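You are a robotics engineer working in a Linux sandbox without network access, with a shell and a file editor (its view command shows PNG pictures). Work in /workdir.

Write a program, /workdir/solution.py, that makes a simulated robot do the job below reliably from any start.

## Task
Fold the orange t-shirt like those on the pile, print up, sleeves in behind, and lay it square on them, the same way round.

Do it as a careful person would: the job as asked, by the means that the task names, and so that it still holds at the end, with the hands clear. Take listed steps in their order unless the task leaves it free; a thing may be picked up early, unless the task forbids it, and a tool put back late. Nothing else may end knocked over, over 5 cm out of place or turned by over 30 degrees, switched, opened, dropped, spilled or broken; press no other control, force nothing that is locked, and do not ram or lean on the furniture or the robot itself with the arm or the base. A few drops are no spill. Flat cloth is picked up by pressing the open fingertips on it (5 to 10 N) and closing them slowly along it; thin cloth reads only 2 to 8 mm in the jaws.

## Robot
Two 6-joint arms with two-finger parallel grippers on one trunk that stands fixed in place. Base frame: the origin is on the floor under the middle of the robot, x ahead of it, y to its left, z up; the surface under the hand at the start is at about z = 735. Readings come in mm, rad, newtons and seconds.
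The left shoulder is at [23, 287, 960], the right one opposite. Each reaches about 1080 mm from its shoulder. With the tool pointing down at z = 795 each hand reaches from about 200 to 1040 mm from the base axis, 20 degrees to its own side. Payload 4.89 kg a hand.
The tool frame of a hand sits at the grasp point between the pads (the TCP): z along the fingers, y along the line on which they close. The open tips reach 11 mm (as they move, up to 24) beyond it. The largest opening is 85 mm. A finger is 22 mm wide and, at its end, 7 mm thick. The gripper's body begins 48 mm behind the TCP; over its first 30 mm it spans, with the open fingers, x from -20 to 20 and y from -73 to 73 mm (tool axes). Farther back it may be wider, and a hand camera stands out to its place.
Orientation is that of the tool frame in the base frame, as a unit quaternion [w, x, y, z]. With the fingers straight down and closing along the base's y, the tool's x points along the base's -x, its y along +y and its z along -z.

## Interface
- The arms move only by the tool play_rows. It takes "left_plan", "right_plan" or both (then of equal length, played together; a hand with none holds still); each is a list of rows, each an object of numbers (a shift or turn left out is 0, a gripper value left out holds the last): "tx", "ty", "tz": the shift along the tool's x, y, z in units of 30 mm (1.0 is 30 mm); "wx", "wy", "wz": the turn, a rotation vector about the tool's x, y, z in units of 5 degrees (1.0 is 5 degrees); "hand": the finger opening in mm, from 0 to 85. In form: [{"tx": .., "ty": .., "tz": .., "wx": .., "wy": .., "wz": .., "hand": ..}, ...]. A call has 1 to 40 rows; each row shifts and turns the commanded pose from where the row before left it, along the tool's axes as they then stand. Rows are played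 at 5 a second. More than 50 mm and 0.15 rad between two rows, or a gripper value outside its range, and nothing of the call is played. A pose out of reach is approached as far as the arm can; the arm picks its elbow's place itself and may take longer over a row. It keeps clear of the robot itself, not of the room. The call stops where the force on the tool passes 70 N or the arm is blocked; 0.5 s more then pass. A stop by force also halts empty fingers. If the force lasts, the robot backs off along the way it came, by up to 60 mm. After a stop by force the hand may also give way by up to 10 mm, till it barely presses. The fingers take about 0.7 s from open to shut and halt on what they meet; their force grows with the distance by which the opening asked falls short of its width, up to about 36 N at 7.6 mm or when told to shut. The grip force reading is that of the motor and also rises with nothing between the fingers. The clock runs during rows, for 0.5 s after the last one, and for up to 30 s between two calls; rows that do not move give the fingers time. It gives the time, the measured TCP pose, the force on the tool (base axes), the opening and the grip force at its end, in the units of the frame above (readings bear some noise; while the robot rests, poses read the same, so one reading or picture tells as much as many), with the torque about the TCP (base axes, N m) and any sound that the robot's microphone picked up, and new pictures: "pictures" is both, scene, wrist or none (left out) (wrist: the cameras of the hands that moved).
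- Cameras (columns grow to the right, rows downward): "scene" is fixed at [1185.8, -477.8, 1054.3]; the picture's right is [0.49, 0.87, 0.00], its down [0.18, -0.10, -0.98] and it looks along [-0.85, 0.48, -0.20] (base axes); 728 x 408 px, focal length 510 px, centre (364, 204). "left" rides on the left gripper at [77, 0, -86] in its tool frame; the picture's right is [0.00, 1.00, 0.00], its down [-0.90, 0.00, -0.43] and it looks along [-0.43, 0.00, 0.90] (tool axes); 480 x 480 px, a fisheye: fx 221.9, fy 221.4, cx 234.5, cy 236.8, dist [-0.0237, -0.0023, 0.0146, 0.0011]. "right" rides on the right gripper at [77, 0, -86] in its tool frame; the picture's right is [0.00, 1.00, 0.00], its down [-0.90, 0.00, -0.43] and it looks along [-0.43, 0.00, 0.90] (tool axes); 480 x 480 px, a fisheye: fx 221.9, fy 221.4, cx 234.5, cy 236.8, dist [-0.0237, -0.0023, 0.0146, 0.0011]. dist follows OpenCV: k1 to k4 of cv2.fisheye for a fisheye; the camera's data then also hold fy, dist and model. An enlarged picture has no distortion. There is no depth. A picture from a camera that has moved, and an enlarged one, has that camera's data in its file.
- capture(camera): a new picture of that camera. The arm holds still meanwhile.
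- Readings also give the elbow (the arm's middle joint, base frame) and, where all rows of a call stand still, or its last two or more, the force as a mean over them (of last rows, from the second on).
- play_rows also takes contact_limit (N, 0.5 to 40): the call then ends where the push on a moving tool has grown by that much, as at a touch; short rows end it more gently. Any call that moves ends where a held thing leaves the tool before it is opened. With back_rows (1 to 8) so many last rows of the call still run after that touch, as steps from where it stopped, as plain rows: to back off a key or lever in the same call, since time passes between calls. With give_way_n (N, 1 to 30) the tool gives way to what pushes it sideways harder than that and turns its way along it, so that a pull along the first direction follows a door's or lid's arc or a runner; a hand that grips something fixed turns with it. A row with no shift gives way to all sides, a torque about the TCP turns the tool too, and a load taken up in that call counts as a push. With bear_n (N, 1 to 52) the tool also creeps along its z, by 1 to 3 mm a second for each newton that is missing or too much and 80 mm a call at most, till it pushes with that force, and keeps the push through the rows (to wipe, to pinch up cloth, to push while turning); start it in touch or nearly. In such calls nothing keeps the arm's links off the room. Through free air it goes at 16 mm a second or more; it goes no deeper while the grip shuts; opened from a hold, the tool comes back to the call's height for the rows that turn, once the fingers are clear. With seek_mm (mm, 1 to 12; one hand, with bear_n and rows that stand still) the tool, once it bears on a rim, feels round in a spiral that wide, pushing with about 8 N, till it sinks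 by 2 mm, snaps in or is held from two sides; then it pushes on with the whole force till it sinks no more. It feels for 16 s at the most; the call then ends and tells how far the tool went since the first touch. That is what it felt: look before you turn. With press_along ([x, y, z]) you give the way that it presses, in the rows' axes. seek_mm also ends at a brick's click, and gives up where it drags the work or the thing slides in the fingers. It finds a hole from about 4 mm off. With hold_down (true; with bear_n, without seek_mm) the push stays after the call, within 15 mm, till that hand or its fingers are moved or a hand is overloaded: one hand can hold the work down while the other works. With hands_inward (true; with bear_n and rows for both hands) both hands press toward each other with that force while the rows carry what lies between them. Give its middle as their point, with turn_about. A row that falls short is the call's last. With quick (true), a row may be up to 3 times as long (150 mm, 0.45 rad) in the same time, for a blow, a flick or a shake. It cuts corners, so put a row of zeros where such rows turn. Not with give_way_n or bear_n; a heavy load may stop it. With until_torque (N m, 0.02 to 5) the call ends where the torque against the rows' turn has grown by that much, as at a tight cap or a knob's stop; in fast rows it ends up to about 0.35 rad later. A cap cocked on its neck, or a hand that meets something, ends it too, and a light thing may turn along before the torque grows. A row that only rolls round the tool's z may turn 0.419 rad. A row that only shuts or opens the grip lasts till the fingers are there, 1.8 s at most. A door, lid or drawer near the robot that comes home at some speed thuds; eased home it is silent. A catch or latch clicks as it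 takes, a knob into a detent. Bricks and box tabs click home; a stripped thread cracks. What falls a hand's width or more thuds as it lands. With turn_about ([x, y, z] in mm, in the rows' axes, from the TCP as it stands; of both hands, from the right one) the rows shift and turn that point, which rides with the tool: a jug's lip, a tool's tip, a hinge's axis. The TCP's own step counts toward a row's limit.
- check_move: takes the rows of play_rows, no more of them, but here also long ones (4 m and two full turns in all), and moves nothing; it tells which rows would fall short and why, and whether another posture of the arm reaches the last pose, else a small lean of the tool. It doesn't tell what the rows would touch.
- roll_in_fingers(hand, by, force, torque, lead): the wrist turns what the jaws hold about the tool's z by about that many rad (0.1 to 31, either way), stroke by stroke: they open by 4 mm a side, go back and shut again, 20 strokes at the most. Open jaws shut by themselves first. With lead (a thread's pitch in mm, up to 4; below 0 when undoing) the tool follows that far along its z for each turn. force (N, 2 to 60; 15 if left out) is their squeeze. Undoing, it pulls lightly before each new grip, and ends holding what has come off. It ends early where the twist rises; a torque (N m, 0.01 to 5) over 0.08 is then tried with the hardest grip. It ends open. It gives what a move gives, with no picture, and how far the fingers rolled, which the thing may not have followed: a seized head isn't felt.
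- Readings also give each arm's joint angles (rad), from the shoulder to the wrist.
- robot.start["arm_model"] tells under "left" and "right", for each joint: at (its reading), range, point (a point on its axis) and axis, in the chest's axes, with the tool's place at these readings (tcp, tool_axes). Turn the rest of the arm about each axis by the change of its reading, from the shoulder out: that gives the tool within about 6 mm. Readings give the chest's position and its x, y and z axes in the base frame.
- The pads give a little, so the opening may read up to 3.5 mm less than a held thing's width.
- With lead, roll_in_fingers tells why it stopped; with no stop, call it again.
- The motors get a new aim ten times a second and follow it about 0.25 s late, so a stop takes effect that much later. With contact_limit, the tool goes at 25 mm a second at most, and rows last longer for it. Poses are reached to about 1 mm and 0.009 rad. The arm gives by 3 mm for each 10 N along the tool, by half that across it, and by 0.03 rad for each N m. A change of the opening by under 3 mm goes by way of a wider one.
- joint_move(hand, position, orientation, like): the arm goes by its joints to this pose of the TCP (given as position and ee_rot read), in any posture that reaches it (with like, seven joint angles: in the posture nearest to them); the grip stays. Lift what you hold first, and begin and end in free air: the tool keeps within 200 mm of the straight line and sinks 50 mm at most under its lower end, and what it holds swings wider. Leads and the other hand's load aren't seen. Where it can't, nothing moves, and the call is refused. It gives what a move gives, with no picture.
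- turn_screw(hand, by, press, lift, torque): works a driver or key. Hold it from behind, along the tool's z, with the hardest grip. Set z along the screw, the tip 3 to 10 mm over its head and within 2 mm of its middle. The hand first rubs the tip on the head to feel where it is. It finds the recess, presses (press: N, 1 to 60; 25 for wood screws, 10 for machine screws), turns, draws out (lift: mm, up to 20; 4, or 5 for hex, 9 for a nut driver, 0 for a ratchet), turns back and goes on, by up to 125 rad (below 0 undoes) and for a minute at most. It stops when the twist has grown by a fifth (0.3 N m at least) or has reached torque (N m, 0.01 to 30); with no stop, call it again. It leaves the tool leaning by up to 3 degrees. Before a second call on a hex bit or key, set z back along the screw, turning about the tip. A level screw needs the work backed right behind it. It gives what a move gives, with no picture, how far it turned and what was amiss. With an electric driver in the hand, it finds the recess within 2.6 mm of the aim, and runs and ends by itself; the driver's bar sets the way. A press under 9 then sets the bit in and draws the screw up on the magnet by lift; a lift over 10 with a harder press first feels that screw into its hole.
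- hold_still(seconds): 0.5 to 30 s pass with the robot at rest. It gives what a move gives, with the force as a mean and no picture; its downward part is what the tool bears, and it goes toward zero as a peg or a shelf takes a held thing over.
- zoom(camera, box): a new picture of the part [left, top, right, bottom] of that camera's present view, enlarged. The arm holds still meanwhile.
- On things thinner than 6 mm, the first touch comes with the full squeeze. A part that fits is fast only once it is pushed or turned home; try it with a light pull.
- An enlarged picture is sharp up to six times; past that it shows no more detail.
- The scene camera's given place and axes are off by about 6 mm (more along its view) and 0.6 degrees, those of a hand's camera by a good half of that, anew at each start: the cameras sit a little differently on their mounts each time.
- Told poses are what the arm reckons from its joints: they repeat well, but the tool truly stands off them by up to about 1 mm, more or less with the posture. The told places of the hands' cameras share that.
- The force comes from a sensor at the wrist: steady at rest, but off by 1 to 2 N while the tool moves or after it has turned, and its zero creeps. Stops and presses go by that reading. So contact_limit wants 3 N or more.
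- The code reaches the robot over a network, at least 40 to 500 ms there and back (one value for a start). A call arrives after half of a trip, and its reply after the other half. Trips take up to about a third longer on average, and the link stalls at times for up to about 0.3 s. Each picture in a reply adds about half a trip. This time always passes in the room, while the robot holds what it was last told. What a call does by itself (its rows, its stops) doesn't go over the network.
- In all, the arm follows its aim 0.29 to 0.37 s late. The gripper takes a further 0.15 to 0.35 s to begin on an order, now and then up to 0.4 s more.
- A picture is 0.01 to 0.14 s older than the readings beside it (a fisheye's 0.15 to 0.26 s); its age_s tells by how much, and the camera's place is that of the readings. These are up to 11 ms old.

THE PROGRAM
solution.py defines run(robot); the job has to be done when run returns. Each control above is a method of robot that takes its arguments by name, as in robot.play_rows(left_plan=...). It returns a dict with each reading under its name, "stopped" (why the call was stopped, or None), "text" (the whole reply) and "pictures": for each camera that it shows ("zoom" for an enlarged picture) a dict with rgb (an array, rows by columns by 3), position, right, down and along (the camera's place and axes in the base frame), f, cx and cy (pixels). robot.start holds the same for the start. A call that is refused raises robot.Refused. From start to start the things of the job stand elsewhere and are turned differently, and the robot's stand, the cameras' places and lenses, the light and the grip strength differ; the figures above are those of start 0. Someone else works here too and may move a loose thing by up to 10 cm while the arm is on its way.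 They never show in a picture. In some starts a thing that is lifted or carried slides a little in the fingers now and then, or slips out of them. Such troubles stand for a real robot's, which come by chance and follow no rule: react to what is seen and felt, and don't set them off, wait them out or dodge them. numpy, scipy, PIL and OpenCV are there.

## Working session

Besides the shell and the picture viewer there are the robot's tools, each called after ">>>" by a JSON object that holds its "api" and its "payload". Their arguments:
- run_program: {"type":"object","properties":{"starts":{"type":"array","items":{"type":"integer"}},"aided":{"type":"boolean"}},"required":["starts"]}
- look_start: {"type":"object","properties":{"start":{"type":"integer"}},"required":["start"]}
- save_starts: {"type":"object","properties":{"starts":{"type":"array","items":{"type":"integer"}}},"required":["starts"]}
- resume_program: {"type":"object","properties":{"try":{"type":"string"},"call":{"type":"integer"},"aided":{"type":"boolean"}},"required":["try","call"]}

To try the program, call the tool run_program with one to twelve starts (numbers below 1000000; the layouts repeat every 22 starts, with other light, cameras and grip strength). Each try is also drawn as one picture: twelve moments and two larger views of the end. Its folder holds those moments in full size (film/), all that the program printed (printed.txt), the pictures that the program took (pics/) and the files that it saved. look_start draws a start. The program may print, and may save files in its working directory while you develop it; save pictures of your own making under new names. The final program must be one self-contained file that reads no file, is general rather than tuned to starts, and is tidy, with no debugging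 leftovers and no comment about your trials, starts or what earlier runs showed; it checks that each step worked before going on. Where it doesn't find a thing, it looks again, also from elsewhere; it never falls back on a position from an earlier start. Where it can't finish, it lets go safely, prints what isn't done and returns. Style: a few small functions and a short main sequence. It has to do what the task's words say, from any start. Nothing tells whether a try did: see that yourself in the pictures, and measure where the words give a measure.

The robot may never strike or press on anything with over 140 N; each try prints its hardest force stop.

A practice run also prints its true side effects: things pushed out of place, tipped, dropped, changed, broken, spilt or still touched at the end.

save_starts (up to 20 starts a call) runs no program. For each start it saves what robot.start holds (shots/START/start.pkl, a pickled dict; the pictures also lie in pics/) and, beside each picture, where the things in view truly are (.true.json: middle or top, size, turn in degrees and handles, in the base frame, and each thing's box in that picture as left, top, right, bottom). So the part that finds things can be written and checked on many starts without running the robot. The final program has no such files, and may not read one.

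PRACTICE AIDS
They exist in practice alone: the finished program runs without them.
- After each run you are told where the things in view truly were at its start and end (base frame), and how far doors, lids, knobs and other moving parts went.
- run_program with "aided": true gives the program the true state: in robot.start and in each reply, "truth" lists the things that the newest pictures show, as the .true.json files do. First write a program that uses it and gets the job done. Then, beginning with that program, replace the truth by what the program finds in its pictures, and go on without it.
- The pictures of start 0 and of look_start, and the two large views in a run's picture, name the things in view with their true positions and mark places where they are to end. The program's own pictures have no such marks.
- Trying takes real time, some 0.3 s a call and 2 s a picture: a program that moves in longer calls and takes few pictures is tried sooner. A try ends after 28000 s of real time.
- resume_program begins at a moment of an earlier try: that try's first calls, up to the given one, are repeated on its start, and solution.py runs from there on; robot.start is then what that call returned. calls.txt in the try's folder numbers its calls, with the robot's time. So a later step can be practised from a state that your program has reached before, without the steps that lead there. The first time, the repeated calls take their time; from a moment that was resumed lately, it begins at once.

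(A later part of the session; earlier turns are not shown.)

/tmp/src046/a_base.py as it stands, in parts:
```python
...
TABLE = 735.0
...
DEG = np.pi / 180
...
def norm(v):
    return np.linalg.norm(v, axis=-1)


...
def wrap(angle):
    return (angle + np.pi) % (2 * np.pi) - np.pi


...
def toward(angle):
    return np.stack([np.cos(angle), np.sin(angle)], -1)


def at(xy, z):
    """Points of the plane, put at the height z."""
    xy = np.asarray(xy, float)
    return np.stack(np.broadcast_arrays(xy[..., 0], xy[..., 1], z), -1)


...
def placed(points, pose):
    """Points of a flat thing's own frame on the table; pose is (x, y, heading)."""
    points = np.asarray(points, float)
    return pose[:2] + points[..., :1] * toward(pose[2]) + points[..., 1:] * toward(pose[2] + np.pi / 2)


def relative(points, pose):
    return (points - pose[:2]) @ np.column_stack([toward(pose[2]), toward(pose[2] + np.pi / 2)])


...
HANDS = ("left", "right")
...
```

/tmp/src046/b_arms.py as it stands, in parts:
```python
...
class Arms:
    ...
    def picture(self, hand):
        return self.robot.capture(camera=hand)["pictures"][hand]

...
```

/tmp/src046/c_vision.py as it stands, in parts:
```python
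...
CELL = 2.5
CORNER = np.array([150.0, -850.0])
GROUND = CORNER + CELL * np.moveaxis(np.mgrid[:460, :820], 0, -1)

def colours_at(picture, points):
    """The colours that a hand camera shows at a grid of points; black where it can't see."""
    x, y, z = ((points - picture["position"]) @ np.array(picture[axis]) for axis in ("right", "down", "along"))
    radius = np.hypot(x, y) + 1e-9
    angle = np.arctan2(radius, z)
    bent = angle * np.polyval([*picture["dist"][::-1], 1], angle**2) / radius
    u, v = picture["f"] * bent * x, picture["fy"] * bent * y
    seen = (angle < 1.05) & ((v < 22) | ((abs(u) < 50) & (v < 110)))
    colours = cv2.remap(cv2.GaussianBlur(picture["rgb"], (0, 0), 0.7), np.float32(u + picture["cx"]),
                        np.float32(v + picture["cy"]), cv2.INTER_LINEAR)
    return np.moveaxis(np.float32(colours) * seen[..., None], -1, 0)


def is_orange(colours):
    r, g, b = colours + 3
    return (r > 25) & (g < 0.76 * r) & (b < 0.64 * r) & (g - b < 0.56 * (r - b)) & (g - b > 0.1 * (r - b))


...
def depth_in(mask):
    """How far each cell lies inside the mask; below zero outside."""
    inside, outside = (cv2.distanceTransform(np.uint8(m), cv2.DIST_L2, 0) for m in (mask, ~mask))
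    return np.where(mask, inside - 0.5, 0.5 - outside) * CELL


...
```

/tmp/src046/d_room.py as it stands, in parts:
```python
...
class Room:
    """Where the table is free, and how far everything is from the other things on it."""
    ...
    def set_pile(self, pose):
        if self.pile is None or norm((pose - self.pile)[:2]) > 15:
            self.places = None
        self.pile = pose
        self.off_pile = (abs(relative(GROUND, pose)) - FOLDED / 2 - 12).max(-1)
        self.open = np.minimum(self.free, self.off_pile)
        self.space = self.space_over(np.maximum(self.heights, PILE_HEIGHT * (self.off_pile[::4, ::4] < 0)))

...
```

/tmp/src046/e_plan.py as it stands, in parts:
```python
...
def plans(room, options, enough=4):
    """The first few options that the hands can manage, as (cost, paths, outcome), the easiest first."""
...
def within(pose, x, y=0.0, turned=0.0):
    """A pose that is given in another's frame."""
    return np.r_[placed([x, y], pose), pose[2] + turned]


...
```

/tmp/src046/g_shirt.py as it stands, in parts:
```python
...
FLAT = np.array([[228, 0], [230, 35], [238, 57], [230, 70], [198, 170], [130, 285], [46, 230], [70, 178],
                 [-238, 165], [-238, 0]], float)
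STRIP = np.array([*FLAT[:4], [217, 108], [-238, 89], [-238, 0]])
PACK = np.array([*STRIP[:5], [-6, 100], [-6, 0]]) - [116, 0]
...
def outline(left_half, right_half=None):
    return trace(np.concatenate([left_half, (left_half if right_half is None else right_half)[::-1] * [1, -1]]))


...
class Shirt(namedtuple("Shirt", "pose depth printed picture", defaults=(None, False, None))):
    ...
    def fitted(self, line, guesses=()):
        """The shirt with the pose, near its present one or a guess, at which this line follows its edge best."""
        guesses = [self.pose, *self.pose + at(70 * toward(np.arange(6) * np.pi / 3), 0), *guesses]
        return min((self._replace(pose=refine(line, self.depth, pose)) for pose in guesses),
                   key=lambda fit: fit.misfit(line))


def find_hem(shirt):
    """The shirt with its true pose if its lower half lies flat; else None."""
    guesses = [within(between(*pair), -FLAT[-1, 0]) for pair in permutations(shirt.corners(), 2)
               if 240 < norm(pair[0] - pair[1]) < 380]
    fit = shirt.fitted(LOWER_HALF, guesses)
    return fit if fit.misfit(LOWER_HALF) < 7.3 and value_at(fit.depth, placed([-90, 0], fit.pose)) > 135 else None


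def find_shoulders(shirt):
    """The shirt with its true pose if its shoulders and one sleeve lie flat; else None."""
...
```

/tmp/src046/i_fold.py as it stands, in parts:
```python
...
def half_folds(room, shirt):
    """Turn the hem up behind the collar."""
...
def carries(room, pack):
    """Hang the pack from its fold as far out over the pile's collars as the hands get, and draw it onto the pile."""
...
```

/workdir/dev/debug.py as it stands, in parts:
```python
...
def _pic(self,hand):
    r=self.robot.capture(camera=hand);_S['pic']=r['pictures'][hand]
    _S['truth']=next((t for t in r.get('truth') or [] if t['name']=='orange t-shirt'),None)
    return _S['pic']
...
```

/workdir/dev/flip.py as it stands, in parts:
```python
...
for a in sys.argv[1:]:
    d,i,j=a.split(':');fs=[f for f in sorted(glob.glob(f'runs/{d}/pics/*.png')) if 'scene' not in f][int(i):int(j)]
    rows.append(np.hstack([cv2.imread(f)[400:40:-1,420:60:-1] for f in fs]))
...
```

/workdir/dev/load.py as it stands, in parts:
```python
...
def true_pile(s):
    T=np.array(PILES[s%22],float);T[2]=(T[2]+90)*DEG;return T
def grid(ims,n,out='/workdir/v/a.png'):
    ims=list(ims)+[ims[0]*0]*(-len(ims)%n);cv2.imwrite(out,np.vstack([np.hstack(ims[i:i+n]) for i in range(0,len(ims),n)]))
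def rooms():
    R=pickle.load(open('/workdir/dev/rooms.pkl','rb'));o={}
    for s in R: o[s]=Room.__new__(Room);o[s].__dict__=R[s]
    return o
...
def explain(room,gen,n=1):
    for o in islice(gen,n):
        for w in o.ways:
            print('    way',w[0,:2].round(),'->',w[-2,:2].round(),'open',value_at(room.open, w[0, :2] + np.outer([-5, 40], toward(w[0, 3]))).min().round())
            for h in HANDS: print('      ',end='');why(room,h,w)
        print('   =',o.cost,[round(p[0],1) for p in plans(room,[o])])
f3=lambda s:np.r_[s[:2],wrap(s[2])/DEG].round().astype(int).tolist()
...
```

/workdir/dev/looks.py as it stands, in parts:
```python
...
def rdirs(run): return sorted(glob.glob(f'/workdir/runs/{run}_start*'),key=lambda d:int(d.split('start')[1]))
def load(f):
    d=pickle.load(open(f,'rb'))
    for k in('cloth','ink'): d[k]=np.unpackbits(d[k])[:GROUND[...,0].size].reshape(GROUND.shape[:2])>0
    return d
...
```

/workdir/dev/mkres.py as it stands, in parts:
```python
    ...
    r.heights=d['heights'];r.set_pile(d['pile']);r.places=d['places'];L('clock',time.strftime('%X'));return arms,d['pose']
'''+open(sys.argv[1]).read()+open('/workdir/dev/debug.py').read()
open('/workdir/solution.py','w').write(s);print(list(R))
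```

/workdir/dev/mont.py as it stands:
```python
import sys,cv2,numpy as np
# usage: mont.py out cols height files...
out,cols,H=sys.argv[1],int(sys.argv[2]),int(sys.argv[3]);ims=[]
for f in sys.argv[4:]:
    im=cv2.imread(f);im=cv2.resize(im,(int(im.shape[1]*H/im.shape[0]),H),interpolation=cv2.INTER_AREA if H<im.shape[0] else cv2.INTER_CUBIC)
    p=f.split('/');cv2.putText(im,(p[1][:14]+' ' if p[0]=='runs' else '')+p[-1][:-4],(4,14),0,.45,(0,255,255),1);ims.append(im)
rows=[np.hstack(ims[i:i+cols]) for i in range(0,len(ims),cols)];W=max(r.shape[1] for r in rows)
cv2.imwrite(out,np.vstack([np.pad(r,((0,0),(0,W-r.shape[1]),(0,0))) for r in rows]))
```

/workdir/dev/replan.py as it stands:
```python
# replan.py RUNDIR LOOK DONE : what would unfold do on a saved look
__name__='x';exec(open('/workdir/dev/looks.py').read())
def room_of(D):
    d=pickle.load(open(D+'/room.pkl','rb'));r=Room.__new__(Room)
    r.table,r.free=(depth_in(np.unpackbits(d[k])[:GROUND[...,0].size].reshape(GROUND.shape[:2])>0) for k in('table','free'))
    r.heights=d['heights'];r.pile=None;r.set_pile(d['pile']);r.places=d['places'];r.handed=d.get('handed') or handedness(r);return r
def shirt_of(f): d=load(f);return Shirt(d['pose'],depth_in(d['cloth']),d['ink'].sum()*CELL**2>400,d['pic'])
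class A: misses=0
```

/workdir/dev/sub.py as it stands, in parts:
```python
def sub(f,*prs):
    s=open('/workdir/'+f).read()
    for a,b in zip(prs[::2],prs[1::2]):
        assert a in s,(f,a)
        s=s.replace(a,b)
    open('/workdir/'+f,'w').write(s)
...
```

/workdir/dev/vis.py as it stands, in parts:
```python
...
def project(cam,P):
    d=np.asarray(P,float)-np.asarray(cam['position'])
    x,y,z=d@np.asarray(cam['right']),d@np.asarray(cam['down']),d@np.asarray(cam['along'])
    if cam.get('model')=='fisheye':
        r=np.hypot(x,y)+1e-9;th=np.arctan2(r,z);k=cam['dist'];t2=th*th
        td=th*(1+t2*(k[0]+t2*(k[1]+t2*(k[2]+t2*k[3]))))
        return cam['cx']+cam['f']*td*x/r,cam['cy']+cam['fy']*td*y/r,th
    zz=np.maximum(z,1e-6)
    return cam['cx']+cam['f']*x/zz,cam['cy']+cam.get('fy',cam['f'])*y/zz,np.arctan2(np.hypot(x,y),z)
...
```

View /workdir/v/a.png

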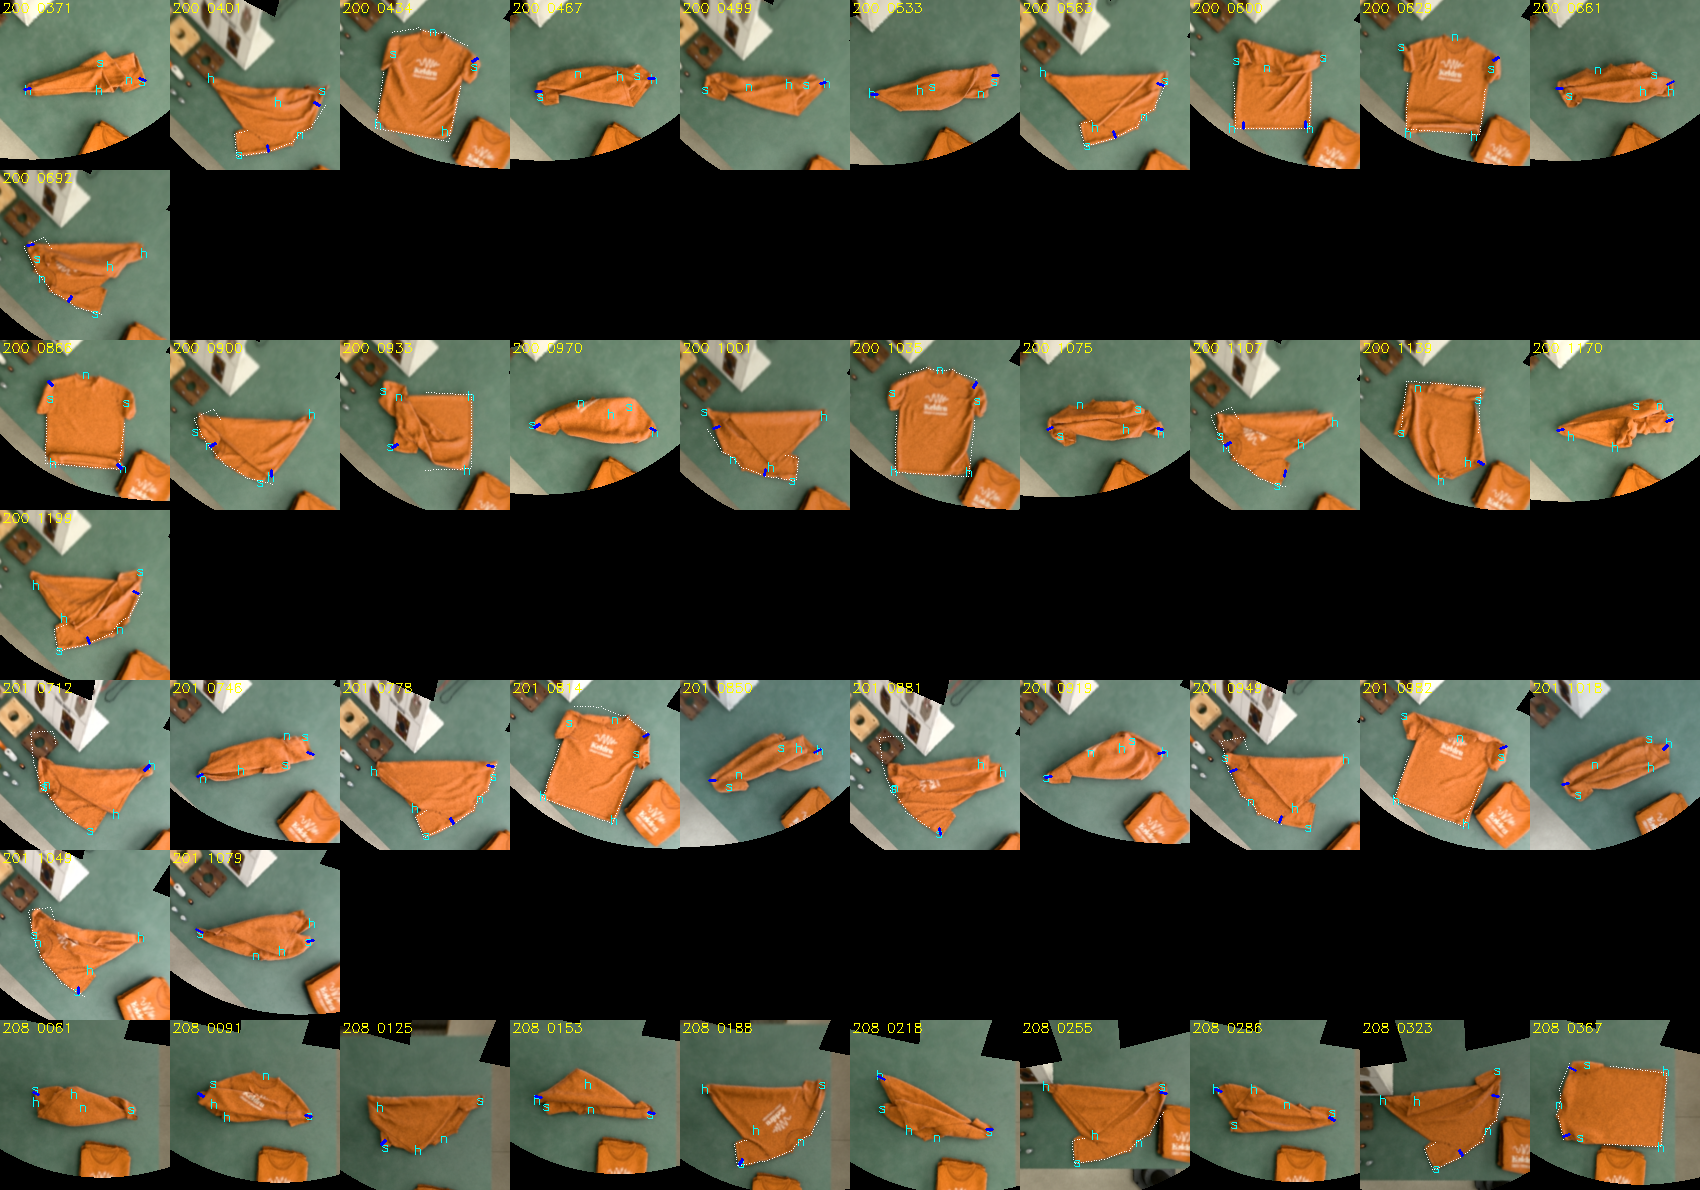

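```bash
cd /workdir && cat /tmp/f5.py dev/par.sh dev/sub.py; cat > /tmp/t2.py <<'E'
exec(open('/workdir/dev/replan.py').read())
for L in range(22):
    try: P=pickle.load(open(f'/tmp/P{L}.pkl','rb'))
    except Exception as e: print(L,e);continue
    print(L,f3(true_pile(L)),len(P),[(round(c,1),f3(s)) for c,s in P[:2]],sorted(set(int(round(wrap(s[2])/DEG/30))*30 for c,s in P)))
for D in rdirs('046'):
    try: r=room_of(D)
    except Exception: continue
    P=r.places;print(int(D[-3:])%22,r.handed,len(P),[(round(c,1),f3(s)) for c,s in P[:2]],sorted(set(int(round(wrap(s[2])/DEG/30))*30 for c,s in P)))
E
python3 /tmp/t2.py | sed 's/np.float64//g; s/, /,/g'; ls -la /tmp/P8.pkl /tmp/P3.pkl
```

```text
exec(open('/workdir/dev/load.py').read());R=rooms()
for s in map(int,sys.argv[1:]):
    r=R[s];t=time.time();P=r.places=folding_places(r);pickle.dump(P,open(f'/tmp/P{s}.pkl','wb'))
    best={};t1=time.time()-t
    for c,p in P: best.setdefault(int(round(wrap(p[2])/DEG/45))*45,[]).append(c)
    sh=Shirt(P[0][1]);o=[]
    for e in (SHOULDERS,HEM):
        for flip in (False,True):
            c=plans(r,spreads(r,sh,e,P,flip));o.append(f'{c[0][0]:.0f}>{f3(c[0][2])[2]}'+(f'd{span(c[0][1]["left"].way[[-4,-1]])-455:.0f}' if e is HEM else '') if c else '-')
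    c=None
    print(s,len(P),'h',handedness(r),'open',round(value_at(r.open,placed(BODY,P[0][1])).min()),'c',round(P[0][0]),f3(P[0][1]),{k:(round(v[0]),len(v)) for k,v in sorted(best.items())},o,round(t1),f'{time.time()-t:.0f}s',flush=True)
export OMP_NUM_THREADS=1 OPENBLAS_NUM_THREADS=1; python3 $1 $(seq 0 10) > /tmp/o1 2>&1 & python3 $1 $(seq 11 21) >/tmp/o2 2>&1; wait; cat /tmp/o1 /tmp/o2
def sub(f,*prs):
    s=open('/workdir/'+f).read()
    for a,b in zip(prs[::2],prs[1::2]):
        assert a in s,(f,a)
        s=s.replace(a,b)
    open('/workdir/'+f,'w').write(s)
def cut(f,a,b,new=''):
    f='/workdir/'+f;s=open(f).read();i=s.index(a);j=s.index(b,i) if b else len(s);open(f,'w').write(s[:i]+new+s[j:])
0 [584,-417,-53] 70 [((25.4),[870,-90,12]),((26.5),[850,-110,6])] [0,30]
1 [654,-336,14] 70 [((6.0),[730,-10,6]),((6.1),[730,10,6])] [-90,-60,0,30,60,90]
2 [593,-234,-30] 16 [((33.1),[890,10,-6]),((33.3),[870,-10,-12])] [-30,0]
3 [645,-224,-46] 16 [((28.0),[850,30,-18]),((28.9),[850,30,-24])] [-30,0]
4 [479,-273,11] 70 [((3.5),[550,70,156]),((3.7),[530,70,162])] [-180,-90,-60,-30,0,30,150,180]
5 [521,-242,-46] 70 [((20.5),[790,-30,108]),((21.3),[850,10,18])] [-120,-90,-30,0,30,90,120]
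6 [518,-22,-46] 60 [((17.0),[770,150,108]),((18.8),[790,150,102])] [-90,-30,0,90,120]
7 [721,-161,0] 40 [((22.8),[850,110,-12]),((23.8),[850,130,-6])] [-30,0,90]
8 [470,191,18] 21 [((19.0),[750,290,96]),((22.2),[770,270,90])] [90]
9 [664,-391,10] 60 [((5.6),[750,-30,12]),((5.7),[750,-50,12])] [-180,-90,-60,0,30,60,90,150,180]
10 [517,187,-6] 7 [((28.4),[810,230,84]),((29.1),[810,250,90])] [90]
11 [542,-403,-35] 70 [((22.1),[790,-150,-102]),((22.7),[770,-150,-108])] [-120,-90,-30,0,30]
12 [831,-369,7] 70 [((16.7),[830,50,0]),((17.1),[830,30,0])] [-30,0,30,60,90]
13 [468,-142,-57] 70 [((13.7),[730,10,102]),((13.8),[750,30,102])] [-30,30,90,120]
14 [569,-185,-72] 44 [((20.1),[810,50,-24]),((22.9),[810,70,-18])] [-30,0,120]
15 [797,-209,-15] 55 [((17.6),[730,90,-180]),((18.0),[730,110,-180])] [-180,0,30,60,90,180]
16 [601,-192,-35] 70 [((17.7),[790,30,-24]),((19.4),[810,50,-24])] [-90,-30,0]
17 [526,-249,-47] 70 [((19.8),[830,-10,-18]),((20.3),[830,30,24])] [-120,-90,-30,30,90,120]
18 [558,-104,-50] 35 [((28.6),[810,70,-36]),((31.5),[870,110,-12])] [-30,0]
19 [618,-381,-55] 26 [((31.9),[890,-50,12]),((32.1),[870,-70,12])] [0,30]
20 [504,-329,27] 60 [((0.4),[530,50,156]),((0.4),[530,50,168])] [-180,0,30,150,180]
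21 [841,-324,24] 57 [((19.7),[850,10,12]),((20.2),[850,50,12])] [-180,-30,0,30,60,180]
0 1 70 [((24.1),[870,-90,12]),((25.8),[850,-90,6])] [-30,0,30]
2 1 8 [((35.3),[890,10,-6]),((36.2),[870,-10,-12])] [0]
3 1 15 [((28.5),[850,30,-18]),((29.5),[850,30,-24])] [-30,0]
5 1 70 [((19.7),[790,-30,108]),((20.5),[770,-10,114])] [-120,-30,30,90,120]
7 1 50 [((22.5),[850,110,-12]),((22.8),[850,130,-6])] [-30,0,60,90]
10 -1 6 [((28.3),[810,230,84]),((28.9),[810,250,90])] [90]
11 -1 70 [((22.0),[790,-150,-102]),((22.6),[770,-150,-108])] [-120,-90,-30,0,30]
12 1 70 [((18.3),[850,10,6]),((18.5),[850,10,12])] [-180,-30,0,30,60]
15 -1 70 [((17.0),[730,90,-180]),((17.4),[730,110,-180])] [-180,0,30,60,90,150,180]
19 1 26 [((30.2),[830,-110,-12]),((32.4),[850,-50,18])] [0,30]
21 1 70 [((19.6),[850,10,12]),((20.1),[850,-10,12])] [-180,-30,0,30,60,90,180]
-rw-r--r-- 1 agent agent 1333 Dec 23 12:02 /tmp/P3.pkl
-rw-r--r-- 1 agent agent 1708 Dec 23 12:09 /tmp/P8.pkl
```

```bash
cd /workdir && cat > /tmp/t3.py <<'E'
exec(open('/workdir/dev/replan.py').read())
import re
def neck_score(picture, collar, height):
    arcs = np.multiply.outer([51, 56, 61], toward(np.linspace(125, 235, 21) * DEG)).reshape(-1, 2)
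    sh=np.mgrid[-20:21:2, -22:23:2].reshape(2, -1).T
    points = placed(sh[:, None] + arcs, collar)
    inner, seam, outer = np.split(np.log(colours_at(picture, at(points, TABLE + height)).sum(0) + 1), 3, axis=1)
    s=np.percentile(np.minimum(inner, outer) - seam, 30, axis=1);return round(s.max(),4),sh[s.argmax()].tolist()
def acts(D):
    o=[];cur=None
    for l in open(D+'/log.txt'):
        if l.startswith('look'): cur=[D+'/'+l[:8]+'.pkl',None];o.append(cur)
        elif l.startswith('  ='): cur[1]=l.split()[1]
    return o
if len(sys.argv)>1:
  for run in sys.argv[1:]:
    for D in rdirs(run):
        a=acts(D)
        for (f,n),(g,m) in zip(a,a[1:]):
            if n!='stretch': continue
            s0=shirt_of(g);T=load(g)['truth']
            if find_hem(s0): print(g[23:-4],'hem',m);continue
            s=find_shoulders(s0)
            if not s: print(g[23:-4],'none',m);continue
            c=relative(np.array(T['own_corners'])[:,:2],s.pose);nk=relative(np.array(T['neck'][:2]),s.pose)
            print(g[23:-4],'ink',int(s0.printed),neck_score(s.picture,within(s.pose,226),5),'true',int(c[2,1]>c[3,1]),'neck',(nk-[228,0]).round(),m)
  for f in sorted(glob.glob('/workdir/runs/04[56]*/final*.pkl')):
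    d=pickle.load(open(f,'rb'));print(f[23:],neck_score(d['pic'],within(d['pile'],114),62))
E
python3 /tmp/t3.py 046 | sed 's/np.float[0-9]*//g; s/, /,/g'
```

```text
198/look0143 hem hem
200/look0134 ink 1 ((0.0262),[6,10]) true 0 neck [10.  4.] shoulders
200/look0340 none trail
200/look0401 ink 0 ((-0.0027),[10,-8]) true 1 neck [-1. -3.] shoulders
200/look0499 none trail
200/look0563 ink 0 ((0.0026),[2,-16]) true 1 neck [ 1. -5.] shoulders
200/look0692 ink 0 ((0.0201),[4,10]) true 0 neck [7. 1.] shoulders
200/look0900 ink 0 ((-0.0209),[20,-14]) true 0 neck [ -30. -167.] shoulders
200/look1001 ink 0 ((-0.0116),[2,16]) true 1 neck [5. 4.] shoulders
200/look1107 ink 1 ((-0.0052),[-10,-20]) true 0 neck [ -22. -152.] shoulders
200/look1199 ink 0 ((-0.0139),[-10,-4]) true 1 neck [ 19. -18.] shoulders
200/look1297 none None
201/look0129 ink 1 ((0.0407),[0,4]) true 0 neck [ 1. -5.] shoulders
201/look0514 ink 1 ((-0.0073),[-2,6]) true 0 neck [-474.   98.] shoulders
201/look0615 ink 0 ((-0.0024),[14,-12]) true 1 neck [1. 6.] shoulders
201/look0712 none trail
201/look0778 ink 0 ((-0.0107),[4,22]) true 1 neck [-2.  3.] shoulders
201/look0881 none trail
201/look0949 ink 0 ((-0.0077),[-8,14]) true 1 neck [-0.  2.] shoulders
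201/look1049 none trail
201/look1109 hem None
201/look1229 none trail
201/look1291 hem hem
203/look0135 hem hem
203/look0326 none trail
203/look0390 ink 0 ((-0.0101),[-8,18]) true 1 neck [ 4. -5.] shoulders
203/look0519 ink 0 ((0.0602),[-2,18]) true 0 neck [19.  2.] shoulders
205/look0154 ink 0 ((-0.0076),[-18,12]) true 1 neck [ 9. -7.] shoulders
208/look0125 none trail
208/look0188 ink 1 ((0.0396),[0,-8]) true 0 neck [ 3. -2.] trail
208/look0255 ink 0 ((-0.006),[4,4]) true 1 neck [ 3. -2.] trail
208/look0323 ink 0 ((-0.0034),[-8,-20]) true 1 neck [3. 0.] shoulders
209/look0135 ink 0 ((-0.0119),[-20,-20]) true 1 neck [0. 2.] shoulders
209/look0447 none trail
209/look0515 ink 1 ((0.0798),[-2,20]) true 0 neck [ 6. 11.] shoulders
209/look0802 ink 0 ((-0.0095),[-2,-14]) true 1 neck [4. 5.] shoulders
209/look1098 ink 0 ((-0.0023),[6,-20]) true 1 neck [-3. -0.] shoulders
210/look0152 hem hem
210/look0686 ink 0 ((-0.0128),[-10,-12]) true 1 neck [ 3. 16.] shoulders
210/look0917 ink 0 ((-0.012),[-4,-14]) true 1 neck [-2.  9.] shoulders
210/look1151 ink 0 ((-0.0054),[-12,-16]) true 1 neck [1. 9.] shoulders
210/look1378 ink 0 ((-0.0079),[14,14]) true 1 neck [ 1. 12.] shoulders
213/look0136 hem hem
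217/look0142 ink 0 ((0.0492),[2,8]) true 0 neck [1. 1.] shoulders
217/look0446 none trail
217/look0511 ink 1 ((0.0554),[4,-12]) true 0 neck [  3. -16.] shoulders
217/look0775 ink 0 ((-0.0182),[12,4]) true 0 neck [-35. 152.] shoulders
217/look0910 none trail
217/look0980 ink 0 ((0.0398),[0,4]) true 0 neck [-0.  0.] shoulders
219/look0146 ink 0 ((-0.0085),[-20,-12]) true 1 neck [ 6. -0.] shoulders
183/final0448.pkl ((-0.0401),[-6,-2])
184/final0407.pkl ((0.0479),[-8,-10])
186/final0725.pkl ((0.0),[-2,20])
187/final0384.pkl ((0.067),[10,-18])
188/final0592.pkl ((-0.0224),[18,0])
191/final0691.pkl ((0.0531),[-4,2])
198/final0434.pkl ((0.0118),[-2,4])
201/final0379.pkl ((0.0076),[16,-22])
203/final0712.pkl ((0.0583),[14,14])
205/final0458.pkl ((0.0288),[8,4])
208/final0660.pkl ((0.0457),[2,18])
209/final0337.pkl ((0.0641),[-2,16])
209/final0687.pkl ((0.0416),[6,-10])
210/final0552.pkl ((0.062),[0,8])
213/final0362.pkl ((0.0517),[16,6])
217/final0327.pkl ((-0.0118),[4,-12])
219/final0376.pkl ((0.0485),[0,6])
```

```bash
cd /workdir && ls runs/046_start206/pics | head -24 | tr '\n' ' '; grep -n "def loadpic" -A8 dev/vis.py; cat > /tmp/t4.py <<'E'
exec(open('/workdir/dev/replan.py').read())
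import json
def pics_of(D,n=8):
    o=[]
    for f in sorted(glob.glob(D+'/pics/*.png')):
        if '000_' in f or 'scene' in f: continue
        j=json.load(open(f[:-4]+'.json'));j['rgb']=cv2.imread(f)[...,::-1].copy();j['position']=np.array(j['position']);o.append(j)
        if len(o)==n: return o
def draw_room(r,places=(),name=''):
    im=np.zeros(GROUND.shape[:2]+(3,),np.uint8);im[r.table>0]=(60,60,160);im[r.free>0]=(90,130,90);im[r.off_pile<0]=(0,128,255)
    H=np.kron(r.heights,np.ones((4,4)))[:460,:820];im[H>0]=np.uint8(H[H>0,None]*[.75,.4,.4])
    for c,p in places:
        cv2.polylines(im,[np.int32((placed(outline(FLAT),p)-CORNER)/CELL)[:,::-1].copy()],1,(255,255,255))
    im=im[::-1,::-1].copy();cv2.putText(im,name,(5,25),0,.9,(0,255,255),2);return im
if len(sys.argv)>1:
    r=Room(pics_of('/workdir/runs/046_start206'));r.set_pile(true_pile(8));pickle.dump(r.__dict__,open('/tmp/r206.pkl','wb'))
    P=pickle.load(open('/tmp/P8.pkl','rb'))
    grid([draw_room(r,P[:1]),draw_room(rooms()[8],P[:1]),draw_room(room_of('/workdir/runs/046_start208'),room_of('/workdir/runs/046_start208').places[:1]),draw_room(room_of('/workdir/runs/046_start200'),room_of('/workdir/runs/046_start200').places[:1])],2)
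E
python3 /tmp/t4.py x
```

```text
000_left.json 000_left.png 000_right.json 000_right.png 000_scene.json 000_scene.png 003_left.json 003_left.png 004_right.json 004_right.png 006_left.json 006_left.png 007_right.json 007_right.png 010_left.json 010_left.png 011_right.json 011_right.png 013_left.json 013_left.png 014_right.json 014_right.png 017_left.json 017_left.png 17:def loadpic(p):
18-    c=json.load(open(p.replace('.png','.json')));c['rgb']=cv2.imread(p)[:,:,::-1].copy();return c
19-def truth(s):
20-    th={}
21-    for c in ['right','left','scene']:
22-        for t in json.load(open(f'/workdir/shots/{s}/pics/000_{c}.true.json'))['things']:
23-            th[(t['name'],tuple(t['centre']))]=t
24-    return list(th.values())
```

View /workdir/v/a.png

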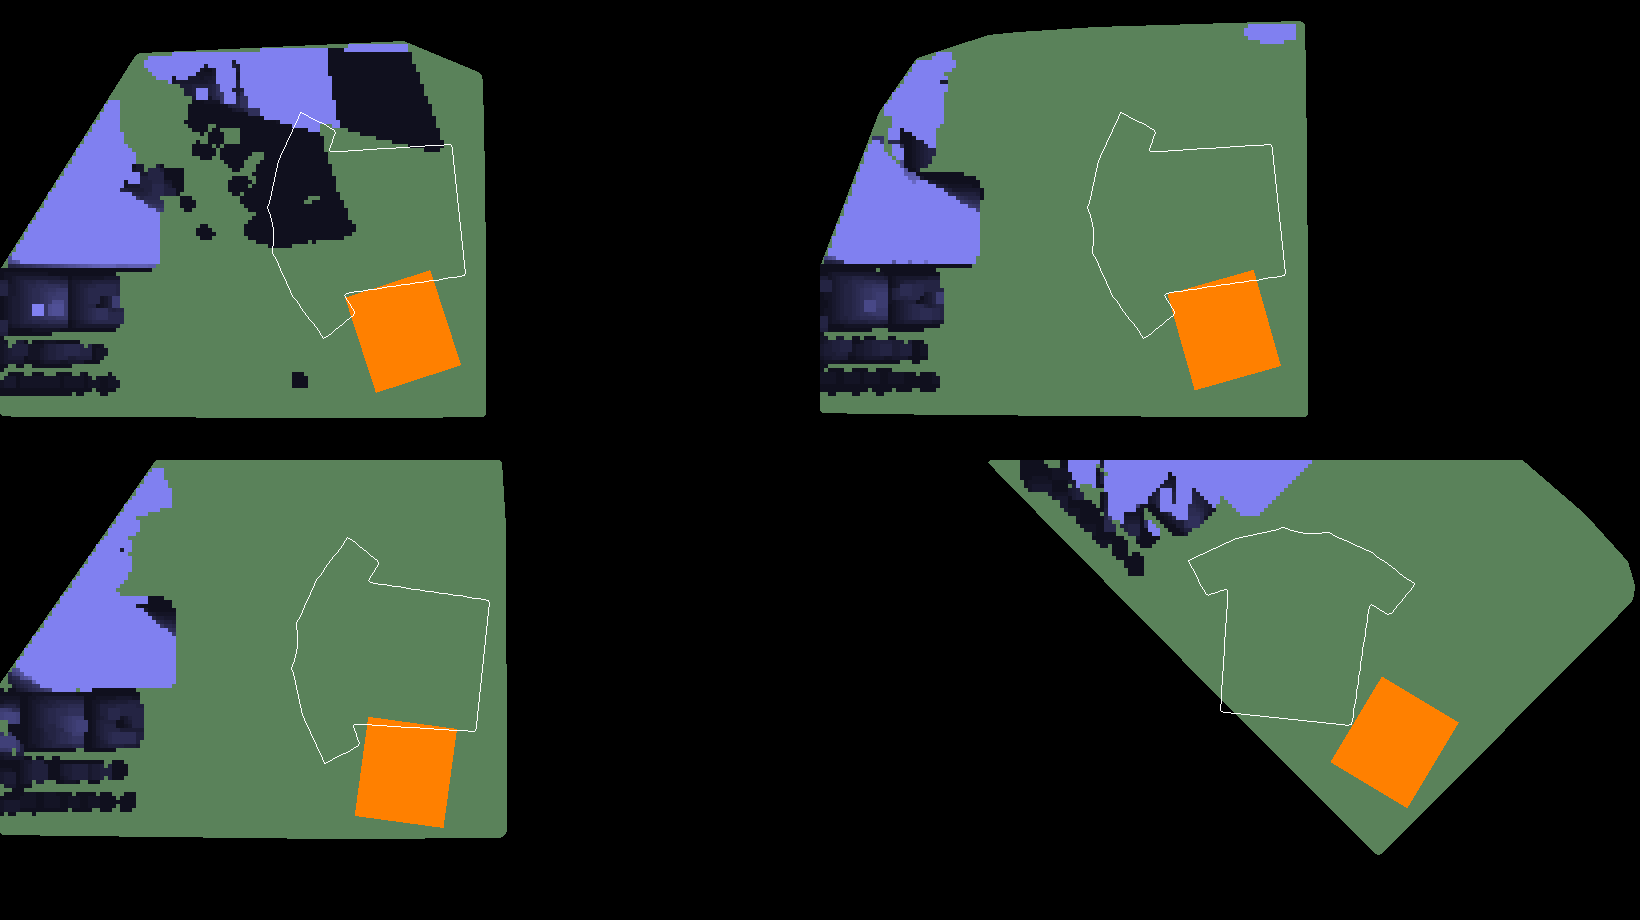

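```bash
cd /workdir && python3 dev/mont.py v/a.png 4 300 runs/046_start206/pics/{003_left,004_right,006_left,007_right}.png; ls shots | wc -l; cat > /tmp/t5.py <<'E'
import sys;sys.argv=['x'];exec(open('/tmp/t4.py').read())
o=[]
for D in sorted(glob.glob('/workdir/runs/04[3-6]_start*')):
    P=pics_of(D,4)
    if not P: continue
    for p in P[2:]:
        c=colours_at(p,at(GROUND[::2,::2],TABLE));r,g,b=c+1;m=(g>20)&(g>r)&(g>0.95*b)
        o.append((np.median((g/r)[m]).round(2),np.percentile((g/r)[m],20).round(2),np.median((g/b)[m]).round(2),np.percentile((g/b)[m],20).round(2),int(np.median(g[m])),D[-3:]))
o=[tuple(map(lambda v:round(float(v),2),x)) for x in o]
print(len(o));print(*sorted(o)[:7],sep='\n');print();print(*sorted(o,key=lambda x:x[2])[:7],sep='\n');print();print(*sorted(o)[-3:],sep='\n')
E
python3 /tmp/t5.py
```

```text
34
96
(1.03, 1.02, 1.08, 1.07, 152.0, 146.0)
(1.07, 1.01, 1.12, 1.11, 144.0, 154.0)
(1.11, 1.09, 1.26, 1.23, 121.0, 206.0)
(1.13, 1.1, 1.12, 1.09, 154.0, 188.0)
(1.13, 1.11, 1.17, 1.16, 134.0, 153.0)
(1.15, 1.09, 1.16, 1.12, 129.0, 210.0)
(1.15, 1.09, 1.17, 1.12, 151.0, 205.0)

(1.29, 1.01, 1.07, 1.06, 125.0, 198.0)
(1.3, 1.27, 1.07, 1.06, 140.0, 201.0)
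(1.03, 1.02, 1.08, 1.07, 152.0, 146.0)
(1.32, 1.29, 1.08, 1.07, 132.0, 159.0)
(1.36, 1.1, 1.08, 1.07, 124.0, 198.0)
(1.15, 1.11, 1.09, 1.06, 141.0, 133.0)
(1.2, 1.14, 1.09, 1.04, 137.0, 144.0)

(1.33, 1.26, 1.12, 1.1, 108.0, 144.0)
(1.33, 1.27, 1.16, 1.13, 73.0, 186.0)
(1.36, 1.1, 1.08, 1.07, 124.0, 198.0)
```

View /workdir/v/a.png

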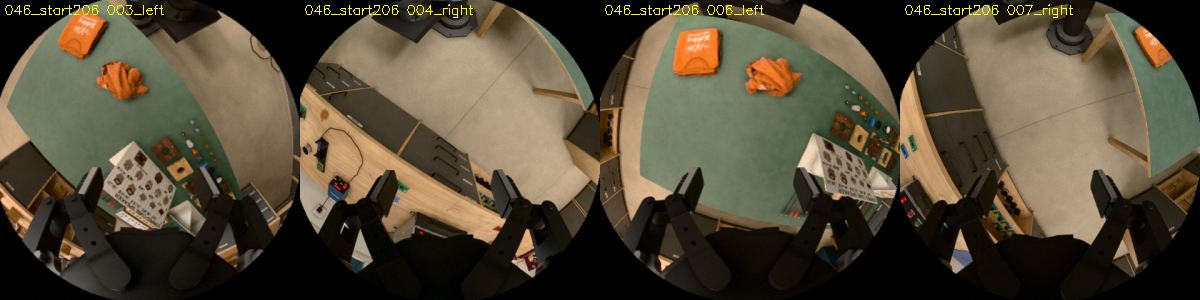

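```bash
cd /workdir && cat > /tmp/t6.py <<'E'
import sys;sys.argv=['x'];exec(open('/tmp/t4.py').read());R=rooms()
seen={}
for D in sorted(glob.glob('/workdir/runs/0*_start*'))+glob.glob('/workdir/shots/*'):
    s=int(D.replace('shots/','start').split('start')[1]);seen[s]=D
out=[]
for s,D in sorted(seen.items()):
    r=R[s%22]
    for h in HANDS:
        f=f'{D}/pics/000_{h}.png'
        try: p=json.load(open(f[:-4]+'.json'))
        except Exception: continue
        if p['position'][2]<1050: continue
        p['rgb']=cv2.imread(f)[...,::-1].copy();p['position']=np.array(p['position'])
        c=colours_at(p,at(GROUND,TABLE));ok=c.any(0)
        t=ok&(r.free>40)&(depth_in(r.cloth)<-60);fl=ok&(r.table<-60)&(c[1]>60)&(c[0]<1.2*c[1])&(c[1]<1.12*c[0])
        g=np.float32(p['rgb'][385:465,170:310]).reshape(-1,3).mean(0)
        med=lambda m:np.median(c[:,m],1) if m.sum()>300 else np.full(3,np.nan)
        out.append((s,h,med(t),med(fl),g,med(is_orange(c))))
pickle.dump(out,open('/tmp/col.pkl','wb'))
ch=lambda v:np.log(np.array([v[1]/v[0],v[1]/v[2]]))
T,F,G,O=(np.array([ch(o[k]) for o in out]) for k in(2,3,4,5))
np.set_printoptions(precision=3,suppress=True);print(len(out),np.mean([o[4] for o in out],0))
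for n,X in dict(T=T,F=F,G=G,O=O,TG=T-G,FG=F-G,TF=T-F).items(): print(n,np.nanpercentile(np.c_[X,X.sum(1)],[0,5,50,95,100],axis=0).T.round(2).tolist())
E
python3 /tmp/t6.py
```

```text
164 [17.267 16.327 13.01 ]
T [[0.09, 0.15, 0.22, 0.3, 0.33], [0.06, 0.08, 0.15, 0.21, 0.25], [0.27, 0.28, 0.37, 0.45, 0.48]]
F [[-0.16, -0.12, -0.06, 0.0, 0.04], [0.06, 0.09, 0.16, 0.22, 0.3], [0.01, 0.05, 0.09, 0.15, 0.17]]
G [[-0.57, -0.4, -0.07, 0.28, 0.52], [-0.24, -0.16, 0.41, 1.32, 1.77], [-0.25, -0.08, 0.33, 1.08, 1.5]]
O [[-0.68, -0.65, -0.59, -0.48, -0.37], [0.46, 0.57, 0.93, 1.38, 1.85], [-0.08, 0.05, 0.33, 0.78, 1.19]]
TG [[-0.26, -0.01, 0.29, 0.57, 0.72], [-1.6, -1.15, -0.24, 0.27, 0.32], [-1.2, -0.71, 0.06, 0.42, 0.56]]
FG [[-0.54, -0.31, 0.01, 0.29, 0.47], [-1.6, -1.08, -0.21, 0.27, 0.34], [-1.32, -0.95, -0.2, 0.14, 0.32]]
TF [[0.22, 0.24, 0.28, 0.33, 0.38], [-0.11, -0.04, -0.0, 0.02, 0.07], [0.21, 0.23, 0.27, 0.34, 0.36]]
```

```bash
cd /workdir && cat > /tmp/e1.py <<'E'
exec(open('/workdir/dev/sub.py').read())
sub('src/c_vision.py','''def colours_at(picture, points):''','''def balanced(picture):
    """The picture without its colour cast, which shows on the green table."""
    r, g, b = np.moveaxis(cv2.blur(picture["rgb"], (7, 7)) + 1.0, -1, 0)
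    green = (g > 40) & (g > r) & (g > b) & (g**2 > 1.23 * r * b)
    gains = [np.median((g / r)[green]) / 1.26, 1, np.median((g / b)[green]) / 1.16] if green.sum() > 2000 else 1
    return {**picture, "rgb": np.uint8(np.minimum(picture["rgb"] * gains, 255))}


def colours_at(picture, points):''')
sub('src/b_arms.py','return self.robot.capture(camera=hand)["pictures"][hand]','return balanced(self.robot.capture(camera=hand)["pictures"][hand])')
sub('dev/debug.py',"_S['pic']=r['pictures'][hand]","_S['pic']=balanced(r['pictures'][hand])")
E
python3 /tmp/e1.py; cat > /tmp/t7.py <<'E'
import sys;sys.argv=['x'];exec(open('/tmp/t4.py').read());R=rooms();ims=[]
for D in sorted(glob.glob('/workdir/runs/04[3-6]_start*')):
    P=pics_of(D)
    if not P: continue
    L=int(D[-3:])%22;ref=R[L];near=(norm(GROUND)<1200)
    o=[]
    for Q in (P,list(map(balanced,P))):
        r=Room(Q);o+=[int(((ref.free>25)&(r.free<0)&near).sum()),int(((ref.free<-25)&(r.free>0)&near).sum())]
    if max(o)>40:
        print(D[-3:],L,o)
        if max(o[2:])>40 or L==8: r.set_pile(true_pile(L));ims.append(cv2.resize(draw_room(r,(),D[-3:]),None,fx=.5,fy=.5))
grid(ims,4)
E
python3 /tmp/t7.py
```

```text
138 6 [88, 0, 14, 0]
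143 11 [0, 0, 0, 53]
158 4 [415, 0, 0, 0]
166 12 [87, 0, 55, 0]
174 20 [0, 1013, 0, 1022]
187 11 [0, 55, 0, 70]
206 8 [18424, 0, 0, 0]
```

View /workdir/v/a.png

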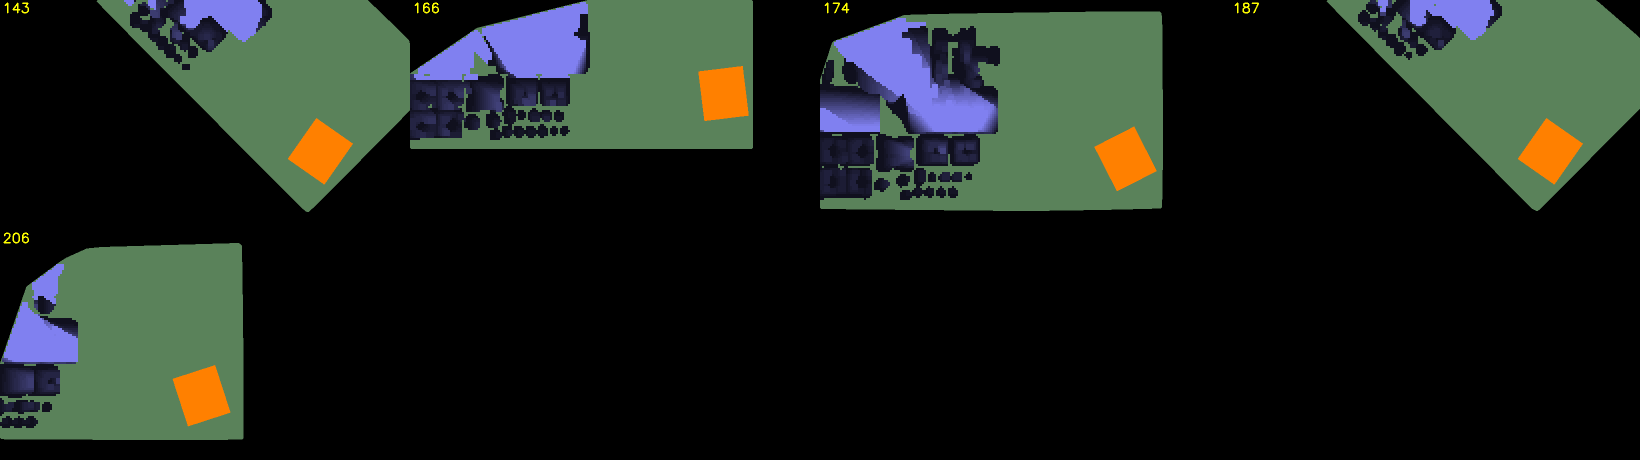

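```bash
cd /workdir && grep -h -B3 "caught no" runs/046*/log.txt | grep -E "t=|caught" | cut -c1-150; grep -h "! play" runs/046*/log.txt | cut -c1-420; grep -h -A3 " t=" runs/046*/log.txt | python3 -c "
import sys,re,collections
c=collections.defaultdict(list);t=None
for l in sys.stdin:
    if ' t=' in l: t=re.findall(r'tilt \[(\d+)',l)
    elif 'pinched' in l and t:
        for a,w in zip(t,eval(l.split('pinched')[1])): c[int(a)].append(w)
        t=None
for k in sorted(c): print(k,len(c[k]),sorted(c[k])[:5],sorted(c[k])[len(c[k])//2])
"; cat > /tmp/t8.py <<'E'
exec(open('/workdir/dev/replan.py').read())
D='/workdir/runs/046_start203';r=room_of(D);f=sorted(glob.glob(D+'/look026*'))[0];s=shirt_of(f).fitted(outline(STRIP));print(f,f3(s.pose));explain(r,half_folds(r,s),2)
D='/workdir/runs/046_start208';r=room_of(D);s=shirt_of(D+'/look0546.pkl').fitted(outline(PACK));print(f3(s.pose));explain(r,carries(r,s),1);print([p[0] for p in plans(r,carries(r,s))])
E
python3 /tmp/t8.py | sed 's/np.float[0-9]*//g; s/, /,/g'
```

```text
  unfold t=210 cpu=121 cost=31.5 to [870, -90, 12] r[703, -275] tilt [0, 7] l[643, 11] tilt [0, 23]
  SETBACK in pinch : the fingers caught no cloth [3.5, 0.0]
  unfold t=547 cpu=84 cost=40.3 to [830, -110, -12] r[610, -202] tilt [15, 27] l[663, 36] tilt [0, 23]
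  SETBACK in pinch : the fingers caught no cloth [2.3, 0.0]
  unfold t=840 cpu=101 cost=5.9 to [873, -51, 24] l[837, 106] tilt [0, 23] r[988, -328] tilt [15, 52]
  SETBACK in pinch : the fingers caught no cloth [2.8, 0.0]
  unfold t=1047 cpu=115 cost=1.0 to [824, -106, -15] l[990, 12] tilt [28, 42] r[908, -288] tilt [0, 0]
  SETBACK in pinch : the fingers caught no cloth [3.2, 0.0]
  fold_in_half t=1182 cpu=121 cost=2.5 to [835, -116, -12] r[618, -138] tilt [0, 4] l[641, -8] tilt [15, 32]
  SETBACK in pinch : the fingers caught no cloth [0.0, 4.4]
  ! play None ['left hand out of reach, approached as far as the arm can: row 5 (row 5: joint 3 at its end (1 is at the shoulder); short by 4.0 mm and 0.0 rad)'] [([854, 63, 763], [0.356, 1.211, 0.0, 0.707, 2.124, 1.398, -0.721], 3.6), ([1090, 252, 760], [0.079, 1.658, 0.0, 0.019, 2.361, 1.768, 0.236], 2.8)]
  ! play None ['right hand out of reach, approached as far as the arm can: row 4 (row 4: joint 3 at its end (1 is at the shoulder); short by 4.0 mm and 0.0 rad)'] [([1049, -138, 764], [0.141, 1.595, 0.0, 0.026, 2.117, 1.546, -0.054], 6.0), ([752, -65, 763], [0.466, 0.988, 0.0, 1.19, 2.44, 1.618, 0.169], 7.1)]
  ! play stopped in row 6 (left hand): the held thing left the tool; the commanded pose is now the measured one [] [([1057, -121, 852], [0.154, 1.311, 0.0, 0.59, 2.742, 1.534, -0.026], 5.6), ([778, -40, 856], [0.29, 0.855, 0.0, 1.244, 2.384, 1.138, 0.14], 7.1)]
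  ! play None ['right hand out of reach, approached as far as the arm can: row 34 (row 34: the arm would meet the other arm; short by 16.0 mm and 0.0 rad)'] [([1003, 273, 812], [-0.038, 1.136, 0.0, 0.841, 2.419, 1.361, -0.431], 85.2), ([666, 283, 859], [0.77, 1.225, 0.0, 0.41, 1.782, 1.78, 0.932], 85.2)]
  ! play None ['right hand out of reach, approached as far as the arm can: row 4 (row 4: joint 3 at its end (1 is at the shoulder); short by 8.0 mm and 0.0 rad)'] [([681, 88, 783], [0.309, 0.702, 0.0, 1.719, 2.683, 1.599, 0.098], 35.6), ([997, 69, 787], [0.316, 1.602, 0.0, 0.063, 2.342, 1.405, -0.206], 36.1)]
  ! play None ['right hand out of reach, approached as far as the arm can: row 1 (row 1: joint 3 at its end (1 is at the shoulder); short by 6.0 mm and 0.0 rad)'] [([681, 87, 761], [0.309, 0.742, 0.0, 1.721, 2.728, 1.595, 0.096], 36.1), ([996, 68, 762], [0.316, 1.637, 0.0, 0.056, 2.377, 1.407, -0.206], 36.3)]
0 237 [1.2, 1.6, 1.6, 1.9, 1.9] 3.2
15 124 [1.7, 1.9, 2.0, 2.0, 2.0] 3.2
28 78 [1.6, 1.9, 1.9, 1.9, 2.0] 3.2
40 19 [2.4, 2.4, 2.4, 2.7, 2.8] 3.1
/workdir/runs/046_start203/look0262.pkl [786,-24,107]
    way [ 785. -240.] -> [673. 118.] open 84.0
      left [4,240,240,240,240,240,240] True
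      right [44,240,240,240,240,240,240] True
    way [ 906. -184.] -> [803. 143.] open 192.0
      left [0,174,240,240,240,240,240] False
      right [33,240,240,240,240,240,191] True
   = 0.2628964929313382 []
    way [ 785. -240.] -> [691.  57.] open 84.0
      left [4,175,84,182,240,240,240,240,240] True
      right [44,240,240,240,240,240,240,240,240] True
    way [ 906. -184.] -> [822.  83.] open 192.0
      left [0,83,0,59,240,240,240,240,240] False
      right [33,240,240,240,240,240,240,240,211] True
   = 0.7 []
[832,280,89]
    way [755. 194.] -> [454. 115.] open 109.0
      left [41,240,240,240,240,240,240,240,240,240,240,240,240,240,240] True
      right [17,176,240,240,240,240,240,240,240,240,240,240,240,240,240] True
    way [905. 184.] -> [482. 267.] open 210.0
      left [32,172,240,240,240,240,240,240,240,240,240,240,240,240,196] True
      right [2,65,180,234,240,240,240,240,240,240,240,240,240,240,229] True
   = 0.0 []
[]
```

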